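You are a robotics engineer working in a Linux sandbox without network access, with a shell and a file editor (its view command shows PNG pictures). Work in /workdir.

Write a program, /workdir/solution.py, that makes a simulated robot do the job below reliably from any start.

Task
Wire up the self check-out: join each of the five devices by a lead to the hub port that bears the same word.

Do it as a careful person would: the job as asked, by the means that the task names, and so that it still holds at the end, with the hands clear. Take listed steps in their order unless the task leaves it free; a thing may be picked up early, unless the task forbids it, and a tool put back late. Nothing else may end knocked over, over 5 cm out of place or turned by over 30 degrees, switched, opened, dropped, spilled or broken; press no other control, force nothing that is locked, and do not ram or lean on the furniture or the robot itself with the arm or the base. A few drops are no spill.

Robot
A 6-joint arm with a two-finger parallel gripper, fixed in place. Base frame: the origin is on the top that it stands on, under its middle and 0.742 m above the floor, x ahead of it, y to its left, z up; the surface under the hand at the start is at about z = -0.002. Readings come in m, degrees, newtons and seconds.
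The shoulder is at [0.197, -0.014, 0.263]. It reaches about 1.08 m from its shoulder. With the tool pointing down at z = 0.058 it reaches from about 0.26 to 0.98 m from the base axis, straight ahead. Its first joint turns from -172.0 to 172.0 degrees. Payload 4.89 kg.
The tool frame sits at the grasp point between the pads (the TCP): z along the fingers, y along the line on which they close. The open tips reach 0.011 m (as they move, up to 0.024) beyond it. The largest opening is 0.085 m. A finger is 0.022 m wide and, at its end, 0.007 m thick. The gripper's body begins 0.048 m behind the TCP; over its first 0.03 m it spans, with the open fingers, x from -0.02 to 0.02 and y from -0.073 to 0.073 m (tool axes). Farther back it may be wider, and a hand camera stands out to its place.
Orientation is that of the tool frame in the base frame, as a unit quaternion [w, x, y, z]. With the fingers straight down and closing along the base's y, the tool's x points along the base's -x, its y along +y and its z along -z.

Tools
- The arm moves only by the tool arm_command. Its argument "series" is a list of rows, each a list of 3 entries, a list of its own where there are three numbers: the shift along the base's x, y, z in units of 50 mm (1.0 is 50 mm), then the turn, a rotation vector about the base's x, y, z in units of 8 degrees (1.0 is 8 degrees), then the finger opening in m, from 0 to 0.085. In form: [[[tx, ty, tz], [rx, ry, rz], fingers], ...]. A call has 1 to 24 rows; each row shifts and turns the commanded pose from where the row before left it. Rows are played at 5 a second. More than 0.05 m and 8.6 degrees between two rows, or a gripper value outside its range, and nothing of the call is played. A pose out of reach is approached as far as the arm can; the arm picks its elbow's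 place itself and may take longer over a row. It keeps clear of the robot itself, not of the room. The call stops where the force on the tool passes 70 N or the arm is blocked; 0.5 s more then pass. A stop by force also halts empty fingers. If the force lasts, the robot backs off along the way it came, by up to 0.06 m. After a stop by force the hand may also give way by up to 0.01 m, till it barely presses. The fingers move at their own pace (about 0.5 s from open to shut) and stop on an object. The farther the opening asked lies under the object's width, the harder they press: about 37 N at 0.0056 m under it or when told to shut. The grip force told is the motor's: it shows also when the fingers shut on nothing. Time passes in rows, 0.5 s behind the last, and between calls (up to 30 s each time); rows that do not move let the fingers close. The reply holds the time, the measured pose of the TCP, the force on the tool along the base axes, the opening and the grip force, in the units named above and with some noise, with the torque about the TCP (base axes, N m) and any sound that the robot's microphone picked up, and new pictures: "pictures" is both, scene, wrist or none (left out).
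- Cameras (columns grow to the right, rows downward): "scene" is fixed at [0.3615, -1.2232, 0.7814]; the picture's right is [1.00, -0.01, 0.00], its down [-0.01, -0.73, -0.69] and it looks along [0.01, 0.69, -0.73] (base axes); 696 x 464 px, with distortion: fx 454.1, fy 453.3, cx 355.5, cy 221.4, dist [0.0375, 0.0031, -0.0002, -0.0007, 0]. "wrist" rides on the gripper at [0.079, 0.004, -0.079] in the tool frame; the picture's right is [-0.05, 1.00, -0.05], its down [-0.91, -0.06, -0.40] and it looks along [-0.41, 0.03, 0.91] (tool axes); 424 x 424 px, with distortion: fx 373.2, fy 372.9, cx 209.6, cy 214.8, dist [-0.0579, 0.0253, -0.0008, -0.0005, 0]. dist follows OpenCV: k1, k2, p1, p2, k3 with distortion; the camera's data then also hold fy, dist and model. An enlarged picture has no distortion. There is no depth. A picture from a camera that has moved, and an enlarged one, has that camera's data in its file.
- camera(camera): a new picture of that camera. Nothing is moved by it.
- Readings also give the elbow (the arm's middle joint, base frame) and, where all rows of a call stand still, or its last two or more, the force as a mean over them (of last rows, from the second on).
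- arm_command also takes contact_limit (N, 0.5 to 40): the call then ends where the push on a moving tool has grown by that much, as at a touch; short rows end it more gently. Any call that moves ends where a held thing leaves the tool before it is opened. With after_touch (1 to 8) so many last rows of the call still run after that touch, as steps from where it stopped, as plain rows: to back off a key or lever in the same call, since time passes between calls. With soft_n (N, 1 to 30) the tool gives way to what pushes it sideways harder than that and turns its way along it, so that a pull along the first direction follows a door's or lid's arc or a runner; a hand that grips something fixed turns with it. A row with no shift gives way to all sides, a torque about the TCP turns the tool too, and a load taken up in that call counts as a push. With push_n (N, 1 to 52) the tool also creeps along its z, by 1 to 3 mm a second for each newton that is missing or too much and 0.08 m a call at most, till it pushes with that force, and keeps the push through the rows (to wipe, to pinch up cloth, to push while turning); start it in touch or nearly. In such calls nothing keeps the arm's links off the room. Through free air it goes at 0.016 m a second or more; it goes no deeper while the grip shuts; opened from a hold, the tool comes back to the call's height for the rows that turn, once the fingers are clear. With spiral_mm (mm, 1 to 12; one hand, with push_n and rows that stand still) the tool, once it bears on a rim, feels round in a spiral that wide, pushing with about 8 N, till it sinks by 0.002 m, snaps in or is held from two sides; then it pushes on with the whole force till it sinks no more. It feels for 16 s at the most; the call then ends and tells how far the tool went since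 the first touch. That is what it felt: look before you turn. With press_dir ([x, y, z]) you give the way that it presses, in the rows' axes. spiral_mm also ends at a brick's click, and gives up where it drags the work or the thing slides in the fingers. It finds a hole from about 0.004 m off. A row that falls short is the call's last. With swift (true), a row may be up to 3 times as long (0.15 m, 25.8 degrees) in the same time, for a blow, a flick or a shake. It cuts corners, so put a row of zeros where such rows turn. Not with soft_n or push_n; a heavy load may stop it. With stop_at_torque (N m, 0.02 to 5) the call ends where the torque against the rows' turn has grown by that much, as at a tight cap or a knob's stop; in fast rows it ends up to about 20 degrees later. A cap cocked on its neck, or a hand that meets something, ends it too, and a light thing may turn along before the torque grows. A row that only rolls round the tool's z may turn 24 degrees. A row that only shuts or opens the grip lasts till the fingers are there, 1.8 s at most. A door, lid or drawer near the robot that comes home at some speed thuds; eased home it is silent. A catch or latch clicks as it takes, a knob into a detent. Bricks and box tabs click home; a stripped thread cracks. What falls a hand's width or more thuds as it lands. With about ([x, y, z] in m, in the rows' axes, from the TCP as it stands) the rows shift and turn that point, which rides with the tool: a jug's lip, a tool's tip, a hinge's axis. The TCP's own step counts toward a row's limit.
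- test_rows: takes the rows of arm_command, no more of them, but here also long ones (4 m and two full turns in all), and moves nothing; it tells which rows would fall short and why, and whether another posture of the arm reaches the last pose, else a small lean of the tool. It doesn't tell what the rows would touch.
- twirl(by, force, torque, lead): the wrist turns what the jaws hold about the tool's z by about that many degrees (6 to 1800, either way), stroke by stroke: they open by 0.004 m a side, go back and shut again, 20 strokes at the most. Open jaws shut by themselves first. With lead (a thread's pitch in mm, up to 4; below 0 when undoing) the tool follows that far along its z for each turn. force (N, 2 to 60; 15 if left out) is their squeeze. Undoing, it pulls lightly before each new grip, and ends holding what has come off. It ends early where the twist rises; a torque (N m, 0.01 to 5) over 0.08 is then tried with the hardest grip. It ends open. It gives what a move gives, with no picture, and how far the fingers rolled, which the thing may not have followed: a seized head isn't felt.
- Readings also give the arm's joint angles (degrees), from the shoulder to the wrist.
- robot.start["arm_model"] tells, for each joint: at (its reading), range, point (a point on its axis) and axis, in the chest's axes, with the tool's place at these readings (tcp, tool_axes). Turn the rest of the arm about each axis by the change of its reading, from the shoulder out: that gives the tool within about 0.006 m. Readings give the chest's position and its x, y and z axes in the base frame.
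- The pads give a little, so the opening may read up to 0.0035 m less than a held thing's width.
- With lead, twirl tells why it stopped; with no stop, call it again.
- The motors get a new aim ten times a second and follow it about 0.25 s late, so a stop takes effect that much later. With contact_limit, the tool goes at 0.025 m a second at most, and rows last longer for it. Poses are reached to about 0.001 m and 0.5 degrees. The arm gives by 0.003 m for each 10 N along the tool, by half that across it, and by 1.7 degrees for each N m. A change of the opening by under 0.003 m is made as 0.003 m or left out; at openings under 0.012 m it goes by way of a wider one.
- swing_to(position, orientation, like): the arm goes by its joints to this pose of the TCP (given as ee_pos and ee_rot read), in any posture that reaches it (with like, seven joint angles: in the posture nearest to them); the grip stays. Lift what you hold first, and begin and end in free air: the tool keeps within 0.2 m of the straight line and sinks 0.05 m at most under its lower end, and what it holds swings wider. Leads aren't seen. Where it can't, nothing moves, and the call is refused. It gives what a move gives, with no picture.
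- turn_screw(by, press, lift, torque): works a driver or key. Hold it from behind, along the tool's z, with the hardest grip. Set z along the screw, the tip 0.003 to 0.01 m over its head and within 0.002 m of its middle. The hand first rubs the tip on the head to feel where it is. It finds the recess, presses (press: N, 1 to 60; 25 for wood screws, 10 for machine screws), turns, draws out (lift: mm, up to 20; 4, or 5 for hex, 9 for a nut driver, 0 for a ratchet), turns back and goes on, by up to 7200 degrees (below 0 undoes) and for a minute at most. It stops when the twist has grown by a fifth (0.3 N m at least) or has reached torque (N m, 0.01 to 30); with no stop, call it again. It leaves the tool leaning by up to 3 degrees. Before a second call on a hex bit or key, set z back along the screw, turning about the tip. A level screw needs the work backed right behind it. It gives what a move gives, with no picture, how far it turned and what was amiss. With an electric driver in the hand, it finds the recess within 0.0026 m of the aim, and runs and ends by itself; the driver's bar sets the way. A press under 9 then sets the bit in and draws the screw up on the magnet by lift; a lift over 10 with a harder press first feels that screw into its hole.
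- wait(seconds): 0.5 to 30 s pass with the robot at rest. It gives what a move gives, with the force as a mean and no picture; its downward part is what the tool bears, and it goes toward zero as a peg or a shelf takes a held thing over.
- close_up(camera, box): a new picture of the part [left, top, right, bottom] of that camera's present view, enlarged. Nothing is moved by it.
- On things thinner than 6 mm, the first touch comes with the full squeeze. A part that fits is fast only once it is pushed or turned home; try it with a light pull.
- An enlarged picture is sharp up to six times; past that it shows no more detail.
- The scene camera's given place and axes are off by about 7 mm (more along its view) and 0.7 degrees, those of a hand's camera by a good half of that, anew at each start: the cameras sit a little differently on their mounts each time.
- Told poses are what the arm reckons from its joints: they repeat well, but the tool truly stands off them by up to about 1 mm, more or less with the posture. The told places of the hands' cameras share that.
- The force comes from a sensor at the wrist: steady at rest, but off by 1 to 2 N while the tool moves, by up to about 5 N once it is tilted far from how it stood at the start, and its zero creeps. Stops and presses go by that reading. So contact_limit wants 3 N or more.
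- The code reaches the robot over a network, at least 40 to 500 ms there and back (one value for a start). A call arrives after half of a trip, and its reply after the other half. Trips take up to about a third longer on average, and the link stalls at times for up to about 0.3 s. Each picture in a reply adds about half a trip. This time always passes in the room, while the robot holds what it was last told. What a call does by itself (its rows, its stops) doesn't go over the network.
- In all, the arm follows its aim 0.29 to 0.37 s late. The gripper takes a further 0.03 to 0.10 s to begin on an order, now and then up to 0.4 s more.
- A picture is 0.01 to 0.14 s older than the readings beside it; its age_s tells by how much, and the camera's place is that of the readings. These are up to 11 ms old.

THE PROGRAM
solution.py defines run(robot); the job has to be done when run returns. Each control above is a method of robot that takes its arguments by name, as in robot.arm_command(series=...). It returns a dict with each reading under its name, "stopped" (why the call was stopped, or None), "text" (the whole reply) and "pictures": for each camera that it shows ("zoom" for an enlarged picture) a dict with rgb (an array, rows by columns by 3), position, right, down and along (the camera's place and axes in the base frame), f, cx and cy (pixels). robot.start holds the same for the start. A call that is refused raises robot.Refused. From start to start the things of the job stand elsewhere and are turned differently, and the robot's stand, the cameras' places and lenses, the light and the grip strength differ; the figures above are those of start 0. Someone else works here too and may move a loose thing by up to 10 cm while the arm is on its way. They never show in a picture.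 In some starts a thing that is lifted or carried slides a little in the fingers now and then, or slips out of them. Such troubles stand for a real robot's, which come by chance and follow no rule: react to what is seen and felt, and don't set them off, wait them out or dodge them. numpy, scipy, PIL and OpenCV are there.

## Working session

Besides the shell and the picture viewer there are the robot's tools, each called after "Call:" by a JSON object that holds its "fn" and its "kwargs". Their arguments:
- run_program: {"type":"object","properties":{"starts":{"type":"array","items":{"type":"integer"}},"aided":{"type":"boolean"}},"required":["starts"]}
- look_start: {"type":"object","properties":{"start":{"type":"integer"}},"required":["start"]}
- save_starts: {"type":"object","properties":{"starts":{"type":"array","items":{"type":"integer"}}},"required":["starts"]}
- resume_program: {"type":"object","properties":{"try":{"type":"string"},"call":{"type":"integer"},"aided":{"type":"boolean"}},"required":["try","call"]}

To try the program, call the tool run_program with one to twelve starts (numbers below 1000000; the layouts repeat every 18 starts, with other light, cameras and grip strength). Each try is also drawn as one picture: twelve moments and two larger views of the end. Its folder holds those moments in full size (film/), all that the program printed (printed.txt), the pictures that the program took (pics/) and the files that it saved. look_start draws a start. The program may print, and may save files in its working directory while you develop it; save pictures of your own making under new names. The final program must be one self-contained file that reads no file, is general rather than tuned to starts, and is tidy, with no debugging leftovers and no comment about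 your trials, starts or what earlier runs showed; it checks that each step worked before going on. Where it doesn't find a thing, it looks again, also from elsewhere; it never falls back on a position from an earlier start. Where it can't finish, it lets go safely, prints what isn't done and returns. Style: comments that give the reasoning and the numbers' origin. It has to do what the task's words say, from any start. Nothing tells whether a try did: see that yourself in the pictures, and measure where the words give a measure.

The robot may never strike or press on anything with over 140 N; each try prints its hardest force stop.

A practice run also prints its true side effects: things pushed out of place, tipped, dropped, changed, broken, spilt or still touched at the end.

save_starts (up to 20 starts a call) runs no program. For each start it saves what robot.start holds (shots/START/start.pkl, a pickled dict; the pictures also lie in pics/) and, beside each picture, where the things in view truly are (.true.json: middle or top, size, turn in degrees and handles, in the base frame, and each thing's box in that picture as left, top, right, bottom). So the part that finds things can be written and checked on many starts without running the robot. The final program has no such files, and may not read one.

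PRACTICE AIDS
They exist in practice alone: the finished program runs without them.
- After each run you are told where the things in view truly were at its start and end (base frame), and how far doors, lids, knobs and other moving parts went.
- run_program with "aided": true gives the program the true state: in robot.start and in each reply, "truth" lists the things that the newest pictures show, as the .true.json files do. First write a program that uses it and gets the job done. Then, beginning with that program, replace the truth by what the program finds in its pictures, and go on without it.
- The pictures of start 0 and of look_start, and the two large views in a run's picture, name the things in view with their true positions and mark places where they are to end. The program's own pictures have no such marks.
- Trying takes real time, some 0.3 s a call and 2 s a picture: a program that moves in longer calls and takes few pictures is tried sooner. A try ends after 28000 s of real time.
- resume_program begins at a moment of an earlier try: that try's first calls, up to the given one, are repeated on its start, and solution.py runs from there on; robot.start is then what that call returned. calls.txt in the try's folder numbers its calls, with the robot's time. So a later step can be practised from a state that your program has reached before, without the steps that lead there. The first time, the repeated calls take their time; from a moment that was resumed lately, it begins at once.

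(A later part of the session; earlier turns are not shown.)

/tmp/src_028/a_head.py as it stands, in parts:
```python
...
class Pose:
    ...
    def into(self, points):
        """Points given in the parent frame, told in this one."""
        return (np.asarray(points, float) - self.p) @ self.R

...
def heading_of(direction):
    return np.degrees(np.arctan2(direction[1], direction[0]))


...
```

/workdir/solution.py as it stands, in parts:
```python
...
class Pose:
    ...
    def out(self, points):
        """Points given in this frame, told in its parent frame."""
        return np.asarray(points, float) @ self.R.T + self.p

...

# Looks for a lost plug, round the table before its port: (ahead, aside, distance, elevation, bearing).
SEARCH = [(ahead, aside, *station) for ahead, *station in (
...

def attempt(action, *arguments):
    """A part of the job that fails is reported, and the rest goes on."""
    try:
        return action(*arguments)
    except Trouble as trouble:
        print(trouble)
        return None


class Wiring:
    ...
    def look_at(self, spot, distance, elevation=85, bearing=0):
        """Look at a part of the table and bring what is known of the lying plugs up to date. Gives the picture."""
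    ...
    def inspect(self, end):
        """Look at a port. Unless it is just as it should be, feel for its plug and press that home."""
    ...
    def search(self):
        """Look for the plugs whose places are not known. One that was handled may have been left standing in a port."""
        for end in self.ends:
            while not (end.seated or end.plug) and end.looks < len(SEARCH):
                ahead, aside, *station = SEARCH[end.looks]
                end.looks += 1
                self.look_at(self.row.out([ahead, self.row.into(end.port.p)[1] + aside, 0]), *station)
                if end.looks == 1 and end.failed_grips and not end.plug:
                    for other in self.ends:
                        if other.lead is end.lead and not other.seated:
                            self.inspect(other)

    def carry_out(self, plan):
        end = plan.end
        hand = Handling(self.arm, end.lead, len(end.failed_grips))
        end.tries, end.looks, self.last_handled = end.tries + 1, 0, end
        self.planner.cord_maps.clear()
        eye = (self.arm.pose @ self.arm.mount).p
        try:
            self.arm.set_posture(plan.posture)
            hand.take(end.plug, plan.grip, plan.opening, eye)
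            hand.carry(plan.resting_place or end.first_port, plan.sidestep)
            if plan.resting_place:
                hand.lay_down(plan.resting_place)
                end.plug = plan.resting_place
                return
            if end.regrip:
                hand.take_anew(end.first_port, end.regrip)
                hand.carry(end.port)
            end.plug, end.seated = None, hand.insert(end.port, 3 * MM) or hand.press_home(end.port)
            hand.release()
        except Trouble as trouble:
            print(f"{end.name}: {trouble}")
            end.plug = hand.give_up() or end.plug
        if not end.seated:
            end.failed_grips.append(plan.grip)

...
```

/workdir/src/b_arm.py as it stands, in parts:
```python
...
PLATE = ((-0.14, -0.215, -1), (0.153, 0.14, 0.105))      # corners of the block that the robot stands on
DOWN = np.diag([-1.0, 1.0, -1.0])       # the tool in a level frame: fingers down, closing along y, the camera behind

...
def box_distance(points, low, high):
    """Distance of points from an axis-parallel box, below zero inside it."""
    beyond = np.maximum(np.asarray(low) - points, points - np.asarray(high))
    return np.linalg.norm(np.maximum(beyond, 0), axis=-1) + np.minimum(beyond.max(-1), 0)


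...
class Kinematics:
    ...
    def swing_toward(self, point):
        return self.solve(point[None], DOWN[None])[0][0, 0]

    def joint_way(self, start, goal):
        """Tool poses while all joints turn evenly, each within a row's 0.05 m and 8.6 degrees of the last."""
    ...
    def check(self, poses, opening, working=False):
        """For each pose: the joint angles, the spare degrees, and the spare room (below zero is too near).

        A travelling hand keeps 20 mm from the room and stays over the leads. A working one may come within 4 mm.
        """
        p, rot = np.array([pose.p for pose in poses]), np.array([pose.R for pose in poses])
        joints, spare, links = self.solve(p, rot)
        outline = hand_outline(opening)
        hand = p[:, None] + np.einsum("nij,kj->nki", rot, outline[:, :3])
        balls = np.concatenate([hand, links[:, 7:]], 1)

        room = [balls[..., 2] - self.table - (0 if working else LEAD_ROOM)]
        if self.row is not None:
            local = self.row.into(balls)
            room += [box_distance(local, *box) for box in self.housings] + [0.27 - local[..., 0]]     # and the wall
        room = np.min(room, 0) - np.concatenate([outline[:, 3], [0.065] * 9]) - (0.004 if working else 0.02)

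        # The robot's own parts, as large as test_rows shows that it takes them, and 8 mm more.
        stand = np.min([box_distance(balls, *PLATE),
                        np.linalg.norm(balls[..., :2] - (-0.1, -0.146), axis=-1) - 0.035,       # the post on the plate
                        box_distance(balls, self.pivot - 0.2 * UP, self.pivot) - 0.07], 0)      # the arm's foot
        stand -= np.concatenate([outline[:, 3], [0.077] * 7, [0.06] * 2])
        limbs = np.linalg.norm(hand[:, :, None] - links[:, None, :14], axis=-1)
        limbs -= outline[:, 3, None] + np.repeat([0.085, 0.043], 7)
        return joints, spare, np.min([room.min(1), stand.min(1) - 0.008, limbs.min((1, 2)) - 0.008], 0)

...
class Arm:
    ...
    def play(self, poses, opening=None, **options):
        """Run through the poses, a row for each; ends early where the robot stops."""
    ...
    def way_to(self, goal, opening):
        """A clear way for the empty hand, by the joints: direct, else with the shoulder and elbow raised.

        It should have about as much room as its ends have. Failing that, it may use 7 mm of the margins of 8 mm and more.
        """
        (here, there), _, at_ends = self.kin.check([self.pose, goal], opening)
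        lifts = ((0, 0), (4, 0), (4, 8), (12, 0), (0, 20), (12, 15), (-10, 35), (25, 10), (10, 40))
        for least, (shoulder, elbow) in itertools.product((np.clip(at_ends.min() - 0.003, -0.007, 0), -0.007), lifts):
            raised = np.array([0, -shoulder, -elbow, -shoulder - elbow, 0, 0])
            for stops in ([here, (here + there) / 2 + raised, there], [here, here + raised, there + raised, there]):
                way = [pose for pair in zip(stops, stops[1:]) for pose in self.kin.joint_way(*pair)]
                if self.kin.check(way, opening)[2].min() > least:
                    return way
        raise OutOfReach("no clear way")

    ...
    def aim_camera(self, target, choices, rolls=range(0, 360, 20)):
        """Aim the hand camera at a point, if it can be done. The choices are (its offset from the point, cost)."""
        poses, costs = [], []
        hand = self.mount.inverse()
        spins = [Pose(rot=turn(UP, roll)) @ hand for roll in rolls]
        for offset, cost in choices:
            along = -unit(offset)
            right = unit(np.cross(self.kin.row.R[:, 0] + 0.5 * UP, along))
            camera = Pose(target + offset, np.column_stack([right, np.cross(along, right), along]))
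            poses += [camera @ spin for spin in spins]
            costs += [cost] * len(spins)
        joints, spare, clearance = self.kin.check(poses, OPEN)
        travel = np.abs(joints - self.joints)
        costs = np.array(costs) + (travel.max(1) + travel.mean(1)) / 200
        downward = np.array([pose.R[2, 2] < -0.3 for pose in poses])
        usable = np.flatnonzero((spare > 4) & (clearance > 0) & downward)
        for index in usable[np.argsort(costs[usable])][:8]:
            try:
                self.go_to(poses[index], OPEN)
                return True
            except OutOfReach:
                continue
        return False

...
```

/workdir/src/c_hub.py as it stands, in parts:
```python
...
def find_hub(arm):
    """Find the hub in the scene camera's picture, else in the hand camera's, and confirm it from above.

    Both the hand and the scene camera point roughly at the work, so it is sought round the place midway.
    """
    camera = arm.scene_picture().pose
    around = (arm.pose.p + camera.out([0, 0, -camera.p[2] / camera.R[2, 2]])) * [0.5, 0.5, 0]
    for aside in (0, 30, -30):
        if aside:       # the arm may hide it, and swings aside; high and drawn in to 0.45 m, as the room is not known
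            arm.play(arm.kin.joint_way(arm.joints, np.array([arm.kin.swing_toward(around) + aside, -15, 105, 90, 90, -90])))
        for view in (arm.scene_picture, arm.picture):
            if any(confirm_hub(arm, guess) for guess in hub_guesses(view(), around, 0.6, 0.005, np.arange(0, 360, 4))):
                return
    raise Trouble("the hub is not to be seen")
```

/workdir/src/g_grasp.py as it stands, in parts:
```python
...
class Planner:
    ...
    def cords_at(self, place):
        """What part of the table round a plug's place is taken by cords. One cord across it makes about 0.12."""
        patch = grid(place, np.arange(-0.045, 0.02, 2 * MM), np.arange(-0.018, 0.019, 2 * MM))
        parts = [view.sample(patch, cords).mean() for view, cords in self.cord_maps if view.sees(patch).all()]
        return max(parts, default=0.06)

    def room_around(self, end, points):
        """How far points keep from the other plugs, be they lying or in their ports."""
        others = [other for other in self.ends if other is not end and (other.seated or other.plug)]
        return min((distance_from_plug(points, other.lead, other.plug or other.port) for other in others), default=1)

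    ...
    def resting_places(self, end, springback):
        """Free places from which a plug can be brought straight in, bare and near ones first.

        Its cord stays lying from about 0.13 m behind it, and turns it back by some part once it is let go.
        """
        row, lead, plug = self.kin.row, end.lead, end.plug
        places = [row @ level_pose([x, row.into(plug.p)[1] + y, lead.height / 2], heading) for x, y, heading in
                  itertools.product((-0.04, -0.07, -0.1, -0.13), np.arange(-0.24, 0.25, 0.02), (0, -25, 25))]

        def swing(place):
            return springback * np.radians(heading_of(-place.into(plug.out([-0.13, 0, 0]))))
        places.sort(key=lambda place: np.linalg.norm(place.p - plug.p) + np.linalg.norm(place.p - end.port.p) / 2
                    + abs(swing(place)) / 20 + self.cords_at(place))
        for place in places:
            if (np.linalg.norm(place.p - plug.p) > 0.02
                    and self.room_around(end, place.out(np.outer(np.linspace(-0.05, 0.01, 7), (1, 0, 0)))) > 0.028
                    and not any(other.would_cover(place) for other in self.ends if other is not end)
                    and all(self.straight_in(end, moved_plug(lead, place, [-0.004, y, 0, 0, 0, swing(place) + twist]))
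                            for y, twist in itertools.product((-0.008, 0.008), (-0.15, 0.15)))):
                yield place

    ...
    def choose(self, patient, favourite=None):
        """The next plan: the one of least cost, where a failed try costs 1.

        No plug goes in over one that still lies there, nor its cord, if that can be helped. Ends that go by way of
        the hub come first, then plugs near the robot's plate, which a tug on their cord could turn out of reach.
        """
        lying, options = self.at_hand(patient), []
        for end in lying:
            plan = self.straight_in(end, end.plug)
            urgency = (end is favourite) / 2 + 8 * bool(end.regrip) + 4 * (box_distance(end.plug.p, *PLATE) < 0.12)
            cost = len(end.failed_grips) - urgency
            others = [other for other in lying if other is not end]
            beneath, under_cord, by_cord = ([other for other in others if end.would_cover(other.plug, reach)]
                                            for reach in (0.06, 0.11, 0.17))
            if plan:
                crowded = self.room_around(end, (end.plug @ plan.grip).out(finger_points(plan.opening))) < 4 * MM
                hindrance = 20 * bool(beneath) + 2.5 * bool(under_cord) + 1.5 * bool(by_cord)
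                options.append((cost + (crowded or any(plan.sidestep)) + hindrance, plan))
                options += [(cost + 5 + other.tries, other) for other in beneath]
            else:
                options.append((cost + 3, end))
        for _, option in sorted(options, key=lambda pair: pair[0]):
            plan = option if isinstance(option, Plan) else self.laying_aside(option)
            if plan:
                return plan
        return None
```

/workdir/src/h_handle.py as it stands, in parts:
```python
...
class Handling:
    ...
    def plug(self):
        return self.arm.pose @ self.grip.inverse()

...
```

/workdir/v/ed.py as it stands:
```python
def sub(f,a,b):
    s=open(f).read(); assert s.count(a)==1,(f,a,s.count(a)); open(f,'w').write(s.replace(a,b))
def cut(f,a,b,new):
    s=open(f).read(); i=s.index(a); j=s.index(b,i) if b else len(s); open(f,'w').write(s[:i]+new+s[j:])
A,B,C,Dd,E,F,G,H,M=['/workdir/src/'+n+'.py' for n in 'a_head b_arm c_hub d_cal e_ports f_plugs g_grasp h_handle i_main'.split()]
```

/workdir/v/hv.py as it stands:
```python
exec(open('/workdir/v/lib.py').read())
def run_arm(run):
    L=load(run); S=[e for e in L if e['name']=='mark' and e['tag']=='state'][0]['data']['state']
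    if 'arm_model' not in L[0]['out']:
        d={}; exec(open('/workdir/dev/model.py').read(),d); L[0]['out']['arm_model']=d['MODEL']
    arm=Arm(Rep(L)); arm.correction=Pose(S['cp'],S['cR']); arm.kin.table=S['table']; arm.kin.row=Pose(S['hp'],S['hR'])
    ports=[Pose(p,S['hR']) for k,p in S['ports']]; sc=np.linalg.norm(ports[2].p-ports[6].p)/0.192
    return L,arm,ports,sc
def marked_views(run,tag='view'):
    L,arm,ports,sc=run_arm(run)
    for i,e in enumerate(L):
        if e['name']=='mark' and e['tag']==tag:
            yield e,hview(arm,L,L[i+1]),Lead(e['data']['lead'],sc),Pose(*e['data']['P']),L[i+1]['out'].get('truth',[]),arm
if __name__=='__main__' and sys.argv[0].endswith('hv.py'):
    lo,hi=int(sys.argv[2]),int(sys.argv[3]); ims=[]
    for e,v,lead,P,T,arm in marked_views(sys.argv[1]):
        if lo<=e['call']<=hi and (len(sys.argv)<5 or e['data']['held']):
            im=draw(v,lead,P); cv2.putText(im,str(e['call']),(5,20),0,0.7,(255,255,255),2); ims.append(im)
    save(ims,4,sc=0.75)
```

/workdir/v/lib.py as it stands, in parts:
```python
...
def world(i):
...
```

```bash
cd /workdir && export OMP_NUM_THREADS=1 && python3 - <<'EOF'
exec(open('v/ed.py').read())
sub(B,'''DOWN = np.diag''','''POST = (-0.1, -0.146)   # the post on that block
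DOWN = np.diag''')
sub(B,'''np.linalg.norm(balls[..., :2] - (-0.1, -0.146), axis=-1) - 0.035,       # the post on the plate''','''np.linalg.norm(balls[..., :2] - POST, axis=-1) - 0.035,''')
sub(B,'''        costs = np.array(costs) + (travel.max(1) + travel.mean(1)) / 200
''','''        shut_in = joints[:, 0] < heading_of(POST) + 12      # from behind the post few ways lead back to the work
        costs = np.array(costs) + (travel.max(1) + travel.mean(1)) / 200 + 9 * shut_in
''')
sub(B,'''        It should have about as much room as its ends have. Failing that, it may use 7 mm of the margins of 8 mm and more.
''','''        It should have about as much room as its ends have. Failing that, it may use 7 mm of the least margin, 8 mm.
''')
sub(C,'''            arm.play(arm.kin.joint_way(arm.joints, np.array([arm.kin.swing_toward(around) + aside, -15, 105, 90, 90, -90])))''','''            drawn_in = np.array([arm.kin.swing_toward(around) + aside, -15, 105, 90, 90, -90])
            arm.play(arm.kin.joint_way(arm.joints, drawn_in))''')
EOF
awk 'length>120 {print FILENAME": "FNR}' src/*.py; time python3 v/w1.py; time python3 v/s14.py
```

```text
3 25 ['look-hover 0/300 (1s)', 'hover-look 0/200 (1s)', 'look-home 0/25 (0s)', 'home-in 0/25 (0s)', 'in-home 0/25 (0s)']
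9 25 ['look-hover 0/300 (2s)', 'hover-look 0/200 (2s)', 'look-home 0/25 (0s)', 'home-in 0/25 (0s)', 'in-home 0/25 (0s)']
6 25 ['look-hover 0/300 (1s)', 'hover-look 0/200 (1s)', 'look-home 0/25 (0s)', 'home-in 0/25 (0s)', 'in-home 0/25 (0s)']
13 25 ['look-hover 0/300 (1s)', 'hover-look 0/200 (1s)', 'look-home 0/25 (0s)', 'home-in 0/25 (0s)', 'in-home 0/25 (0s)']
12 25 ['look-hover 0/300 (2s)', 'hover-look 0/200 (2s)', 'look-home 0/25 (0s)', 'home-in 0/25 (0s)', 'in-home 0/25 (0s)']
15 25 ['look-hover 0/300 (1s)', 'hover-look 0/200 (1s)', 'look-home 0/25 (0s)', 'home-in 0/25 (0s)', 'in-home 0/25 (0s)']
0: 9(35,0,0,-15)o13->[-100.   62.]0 9F 1 6 7 5 8 0(10,0) 4 3 2  LEFT [] t 5.1/5.7
1: 1 6 7 5 8 0(10,0) 3 2 4(10,0) 9(0,0,-8,0)o6->[-70.  58.]-25 9(30,0)  LEFT [] t 2.7/3.3
2: 9(-5,0,0,0)->[-70.  68.]25 1 6 7 5 8(20,0) 0(40,0) 3 2 4 9(0,10)  LEFT [] t 1.1/1.8
3: 9(-5,0,0,0)->[-99.  52.]25 9(5,0)F 1 6 7 5 8 0 4 3 2  LEFT [] t 2.3/2.9
4: 0F 9(-10,0,0,15)o13->[-130.   30.]-25 1 2 7 5 6 9 4 3 8(25,0,-15,-15)o9->[-41.  20.]0 8  LEFT [] t 1.4/3.3
5: 9(-10,0,0,0)->[-70.  22.]24 1 6 7 3 2 9(10,0) 8(0,0)->[-101.  -30.]24 8(5,6) 0(0,0,8,15)o13->[-40. -53.]0 0 4(20,0,-8,0)o6->[-70. -14.]0 5 4  LEFT [] t 2.6/12.3
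6: 9(20,0)F 1 5 6 8 7 0 3 4 2  LEFT [] t 0.1/0.6
7: 9(0,10) 1 2 6 7 8 3 4 5 0(10,0,15,0)o6->[-40. -75.]25 0(40,0)  LEFT [] t 2.4/6.4
8: 9(40,0,0,-15)o13->[-100.  -24.]-24 9(30,0)F 1 7 8 0(0,10) 3 2 5 4 6  LEFT [] t 3.5/7.0
9: 1(20,0) 2(30,6) 7 8 3 4 5 6 9 0i(0,0)->[ -70. -211.]25 0i(5,6)  LEFT [] t 1.7/2.3
10: 7 5 6 8 0 4 9(15,0) 3(30,12,-15,-15)o6->[-40.   2.]0 2 1 3  LEFT [] t 2.0/2.7
11: 1(15,0) 0(-5,0,0,0)->[-70. -72.]-25 6 7 8 0(0,10) 4 5 9(35,0) 3(-5,0,0,0)->[-70.   5.]0 2 3  LEFT [] t 1.4/6.6
12: 1(10,0) 0(-25,0,8,-15)o13->[-70. -79.]-25 2 6 7 5 8 0i(10,0) 4 3 9(30,0)  LEFT [] t 3.4/5.5
13: 1 2 7 5 8 0 3 4 6(5,0,15,0)o6->[-40. -16.]-24 6 9(0,0,-8,0)o6->[-39.  23.]25 9i(5,3)  LEFT [] t 1.6/3.6
14: 9F 0(-30,0,0,0)->[-100.  -79.]25 0i(15,0) 1 2 6 7 5 8 3 4  LEFT [] t 1.8/2.5
15: 9F 0(-25,0,-8,0)o6->[-40.  72.]0 1 2(20,0) 5 6 7 8 0i(0,10) 4 3  LEFT [] t 2.9/6.9
16: 1 2 6 7 5 8 0 4 3 9(15,0)  LEFT [] t 0.1/0.6
17: 9(-10,0,0,0)->[-69. 115.]25 1 7 0(40,0) 3 2 4 5 6 9 8(20,0)  LEFT [] t 1.6/2.1
real	0m26.064s
user	0m46.759s
sys	0m2.239s

real	0m40.394s
user	1m16.435s
sys	0m0.090s
```

```bash
cd /workdir && export OMP_NUM_THREADS=1 && python3 - <<'EOF'
exec(open('v/ed.py').read())
sub(G,'''        No plug goes in over one that still lies there, nor its cord, if that can be helped. Ends that go by way of
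        the hub come first, then plugs near the robot's plate, which a tug on their cord could turn out of reach.
''','''        No plug goes in over one that still lies there, nor its cord, if that can be helped. Ends that go by way of
        the hub come first. Then come those near the robot, where there is little room and other leads would take that.
''')
sub(G,'''            urgency = (end is favourite) / 2 + 8 * bool(end.regrip) + 4 * (box_distance(end.plug.p, *PLATE) < 0.12)
            cost = len(end.failed_grips) - urgency
''','''            cramped = end.posture < 0 or box_distance(end.plug.p, *PLATE) < 0.12
            cost = len(end.failed_grips) - (end is favourite) / 2 - 8 * bool(end.regrip) - 4 * cramped
''')
sub(G,'''        places.sort(key=lambda place: np.linalg.norm(place.p - plug.p) + np.linalg.norm(place.p - end.port.p) / 2
                    + abs(swing(place)) / 20 + self.cords_at(place))
''','''        places.sort(key=lambda place: np.linalg.norm(place.p - plug.p) + np.linalg.norm(place.p - end.port.p) / 2
                    + abs(swing(place)) / 20 + self.cords_at(place) + 0.15 * self.fenced_in(place))
''')
sub(G,'''    def room_around(self, end, points):''','''    def fenced_in(self, place):
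        """Is a place inside the bow of a short lead that is plugged in? That bow stands clear of the table."""
        return any(a.lead is b.lead and a.seated and b.seated and np.linalg.norm(a.port.p - b.port.p) < 0.2
                   and (a.port.p - place.p) @ (b.port.p - a.port.p) < 0 < (b.port.p - place.p) @ (b.port.p - a.port.p)
                   for a, b in itertools.combinations(self.ends, 2))

    def room_around(self, end, points):''')
EOF
awk 'length>120 {print FILENAME": "FNR}' src/*.py; time python3 v/s14.py; python3 - <<'EOF'
exec(open('/workdir/v/lib.py').read())
for i in (0,9,13):
    L,arm,ports,sc,T=world(i); print(np.array([arm.kin.row.into(p.p)[1] for k,p in ports]))
EOF
```

```text
0: 9(35,0,0,-15)o13->[-100.   62.]0 9F 1 6 7 5 8 0(10,0) 4 3 2  LEFT [] t 4.9/5.5
1: 1 6 7 5 8 0(10,0) 3 2 4(10,0) 9(0,0,-8,0)o6->[-70.  58.]-25 9(30,0)  LEFT [] t 2.5/3.1
2: 9(-5,0,0,0)->[-70.  68.]25 1 6 7 5 8(20,0) 0(40,0) 3 2 4 9(0,10)  LEFT [] t 1.1/1.8
3: 9(-5,0,0,0)->[-99.  52.]25 9(5,0)F 1 6 7 5 8 0 4 3 2  LEFT [] t 2.3/2.9
4: 0F 9(-10,0,0,15)o13->[-130.   30.]-25 1 2 7 5 6 9 4 3 8(25,0,-15,-15)o9->[-41.  20.]0 8  LEFT [] t 1.3/3.2
5: 9(-10,0,0,0)->[-70.  22.]24 1 6 7 3 2 9(10,0) 8(0,0)->[-101.  -30.]24 8(5,6) 0(0,0,8,15)o13->[-40. -53.]0 0 4(20,0,-8,0)o6->[-70. -14.]0 5 4  LEFT [] t 2.6/12.3
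6: 9(20,0)F 1 5 6 8 7 0 3 4 2  LEFT [] t 0.1/0.6
7: 9(0,10) 1 2 6 7 8 3 4 5 0(10,0,15,0)o6->[-40. -75.]25 0(40,0)  LEFT [] t 2.7/6.6
8: 9(40,0,0,-15)o13->[-100.  -24.]-24 9(30,0)F 1 7 8 0(0,10) 3 2 5 4 6  LEFT [] t 3.5/6.9
9: 0i(0,0)->[ -70. -211.]25 0i(5,6) 1(20,0) 2(30,6) 7 8 3 4 5 6 9  LEFT [] t 1.7/2.4
10: 7 5 6 8 0 4 9(15,0) 3(30,12,-15,-15)o6->[-40.   2.]0 2 1 3  LEFT [] t 2.0/2.7
11: 1(15,0) 0(-5,0,0,0)->[-70. -72.]-25 6 7 8 0(0,10) 4 5 9(35,0) 3(-5,0,0,0)->[-70.   5.]0 2 3  LEFT [] t 1.4/6.5
12: 1(10,0) 0(-25,0,8,-15)o13->[-70. -79.]-25 0i(10,0) 2 6 7 5 8 4 3 9(30,0)  LEFT [] t 3.4/5.8
13: 9(0,0,-8,0)o6->[-39.  23.]25 9i(5,3) 1 2 7 5 8 0 3 4 6(5,0,15,0)o6->[-40. -16.]-24 6  LEFT [] t 1.5/3.6
14: 9F 0(-30,0,0,0)->[-100.  -79.]25 0i(15,0) 1 2 6 7 5 8 3 4  LEFT [] t 1.8/2.4
15: 9F 0(-25,0,-8,0)o6->[-40.  72.]0 0i(0,10) 1 2(20,0) 5 6 7 8 4 3  LEFT [] t 2.8/6.7
16: 1 2 6 7 5 8 0 4 3 9(15,0)  LEFT [] t 0.1/0.6
17: 9(-10,0,0,0)->[-69. 115.]25 1 7 0(40,0) 3 2 4 5 6 9 8(20,0)  LEFT [] t 1.5/2.1
[ 0.355  0.215  0.095  0.047  0.    -0.047 -0.094 -0.198 -0.302 -0.42 ]
[ 0.354  0.214  0.094  0.047 -0.001 -0.048 -0.096 -0.199 -0.303 -0.421]
[ 0.357  0.217  0.099  0.05   0.002 -0.046 -0.094 -0.196 -0.3   -0.418]
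real	0m40.053s
user	1m16.029s
sys	0m0.088s
```

```bash
cd /workdir && export OMP_NUM_THREADS=1 && python3 - <<'EOF'
exec(open('v/ed.py').read())
cut(G,'    def fenced_in(self, place):','    def room_around','''    def fenced_in(self, place):
        """Is a place between the ports of a short lead that is plugged in? Its bow stands in the fingers' way."""
        return any(a.lead is b.lead and a.seated and b.seated and np.linalg.norm(a.port.p - b.port.p) < 0.2
                   and a.port.into(place.p)[1] * b.port.into(place.p)[1] < 0
                   for a, b in itertools.combinations(self.ends, 2))

''')
cut(M,'# Looks for a lost plug','def attempt','''# Looks for a lost plug, round the table before its port and then on toward its lead's other port:
# (ahead, aside, distance, elevation, bearing).
SEARCH = [(ahead, aside, *station) for asides in ((0, 0.15, -0.15), (0.3, 0.45)) for ahead, *station in (
    (-0.11, 0.33, 85, 0), (-0.07, 0.25, 50, 0), (-0.24, 0.3, 65, 180), (-0.12, 0.26, 50, 90), (-0.12, 0.26, 50, -90))
    for aside in asides]


''')
cut(M,'''        for end in self.ends:
            while not (end.seated or end.plug)''','    def carry_out','''        for end in self.ends:
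            twin = next(other for other in self.ends if other.lead is end.lead and other is not end)
            here, there = self.row.into([end.port.p, twin.port.p])[:, 1]
            while not (end.seated or end.plug) and end.looks < len(SEARCH):
                ahead, aside, *station = SEARCH[end.looks]
                end.looks += 1
                self.look_at(self.row.out([ahead, here + aside * np.sign(there - here), 0]), *station)
                if end.looks == 1 and end.failed_grips and not end.plug:
                    for other in (end, twin):
                        if not other.seated:
                            self.inspect(other)

''')
EOF
cat src/*.py > solution.py; awk 'length>120 {print FILENAME": "FNR}' solution.py; python3 -m pyflakes solution.py 2>&1 | head; python3 -c "import ast;ast.parse(open('/workdir/solution.py').read())"; diff /tmp/solution_031.py solution.py
```

```text
python3.13: No module named pyflakes
149a150
> POST = (-0.1, -0.146)   # the post on that block
253a255,257
>     def swing_toward(self, point):
>         return self.solve(point[None], DOWN[None])[0][0, 0]
> 
285c289
<                         np.linalg.norm(balls[..., :2] - (-0.1, -0.146), axis=-1) - 0.035,       # the post on the plate
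---
>                         np.linalg.norm(balls[..., :2] - POST, axis=-1) - 0.035,
383c387,390
<         """A clear way for the empty hand, by the joints: direct, else with the shoulder and elbow raised."""
---
>         """A clear way for the empty hand, by the joints: direct, else with the shoulder and elbow raised.
> 
>         It should have about as much room as its ends have. Failing that, it may use 7 mm of the least margin, 8 mm.
>         """
385c392,393
<         for shoulder, elbow in ((0, 0), (4, 0), (4, 8), (12, 0), (0, 20), (12, 15), (-10, 35), (25, 10), (10, 40)):
---
>         lifts = ((0, 0), (4, 0), (4, 8), (12, 0), (0, 20), (12, 15), (-10, 35), (25, 10), (10, 40))
>         for least, (shoulder, elbow) in itertools.product((np.clip(at_ends.min() - 0.003, -0.007, 0), -0.007), lifts):
389c397
<                 if self.kin.check(way, opening)[2].min() > np.clip(at_ends.min(), -0.004, 0.003) - 0.003:
---
>                 if self.kin.check(way, opening)[2].min() > least:
410c418
<             swing = self.kin.check([self.kin.row @ Pose([-0.1, 0, 0.25], DOWN)], 0)[0][0, 0]
---
>             swing = self.kin.swing_toward(self.kin.row.out([-0.1, 0, 0]))
432c440,441
<         costs = np.array(costs) + (travel.max(1) + travel.mean(1)) / 200
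---
>         shut_in = joints[:, 0] < heading_of(POST) + 12      # from behind the post few ways lead back to the work
>         costs = np.array(costs) + (travel.max(1) + travel.mean(1)) / 200 + 9 * shut_in
560,564c569,578
<     """Find the hub in the scene camera's picture, else in the hand camera's, and confirm it from above."""
<     around = arm.pose.p * [1, 1, 0]
<     for swing in (0, 30, -60):          # the arm itself may be what hides it
<         if swing:
<             arm.play(arm.kin.joint_way(arm.joints, arm.joints + [swing, 0, 0, 0, 0, 0]))
---
>     """Find the hub in the scene camera's picture, else in the hand camera's, and confirm it from above.
> 
>     Both the hand and the scene camera point roughly at the work, so it is sought round the place midway.
>     """
>     camera = arm.scene_picture().pose
>     around = (arm.pose.p + camera.out([0, 0, -camera.p[2] / camera.R[2, 2]])) * [0.5, 0.5, 0]
>     for aside in (0, 30, -30):
>         if aside:       # the arm may hide it, and swings aside; high and drawn in to 0.45 m, as the room is not known
>             drawn_in = np.array([arm.kin.swing_toward(around) + aside, -15, 105, 90, 90, -90])
>             arm.play(arm.kin.joint_way(arm.joints, drawn_in))
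1233a1248,1253
>     def fenced_in(self, place):
>         """Is a place between the ports of a short lead that is plugged in? Its bow stands in the fingers' way."""
>         return any(a.lead is b.lead and a.seated and b.seated and np.linalg.norm(a.port.p - b.port.p) < 0.2
>                    and a.port.into(place.p)[1] * b.port.into(place.p)[1] < 0
>                    for a, b in itertools.combinations(self.ends, 2))
> 
1293c1313
<                     + abs(swing(place)) / 20 + self.cords_at(place))
---
>                     + abs(swing(place)) / 20 + self.cords_at(place) + 0.15 * self.fenced_in(place))
1349c1369
<         the hub come first, then plugs near the robot's plate, which a tug on their cord could turn out of reach.
---
>         the hub come first. Then come those near the robot, where there is little room and other leads would take that.
1354,1355c1374,1375
<             urgency = (end is favourite) / 2 + 8 * bool(end.regrip) + 4 * (box_distance(end.plug.p, *PLATE) < 0.12)
<             cost = len(end.failed_grips) - urgency
---
>             cramped = end.posture < 0 or box_distance(end.plug.p, *PLATE) < 0.12
>             cost = len(end.failed_grips) - (end is favourite) / 2 - 8 * bool(end.regrip) - 4 * cramped
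1609,1610c1629,1631
< # Looks for a lost plug, round the table before its port: (ahead, aside, distance, elevation, bearing).
< SEARCH = [(ahead, aside, *station) for ahead, *station in (
---
> # Looks for a lost plug, round the table before its port and then on toward its lead's other port:
> # (ahead, aside, distance, elevation, bearing).
> SEARCH = [(ahead, aside, *station) for asides in ((0, 0.15, -0.15), (0.3, 0.45)) for ahead, *station in (
1612c1633
<     for aside in (0, -0.15, 0.15)]
---
>     for aside in asides]
1739a1761,1762
>             twin = next(other for other in self.ends if other.lead is end.lead and other is not end)
>             here, there = self.row.into([end.port.p, twin.port.p])[:, 1]
1743c1766
<                 self.look_at(self.row.out([ahead, self.row.into(end.port.p)[1] + aside, 0]), *station)
---
>                 self.look_at(self.row.out([ahead, here + aside * np.sign(there - here), 0]), *station)
1745,1746c1768,1769
<                     for other in self.ends:
<                         if other.lead is end.lead and not other.seated:
---
>                     for other in (end, twin):
>                         if not other.seated:
```

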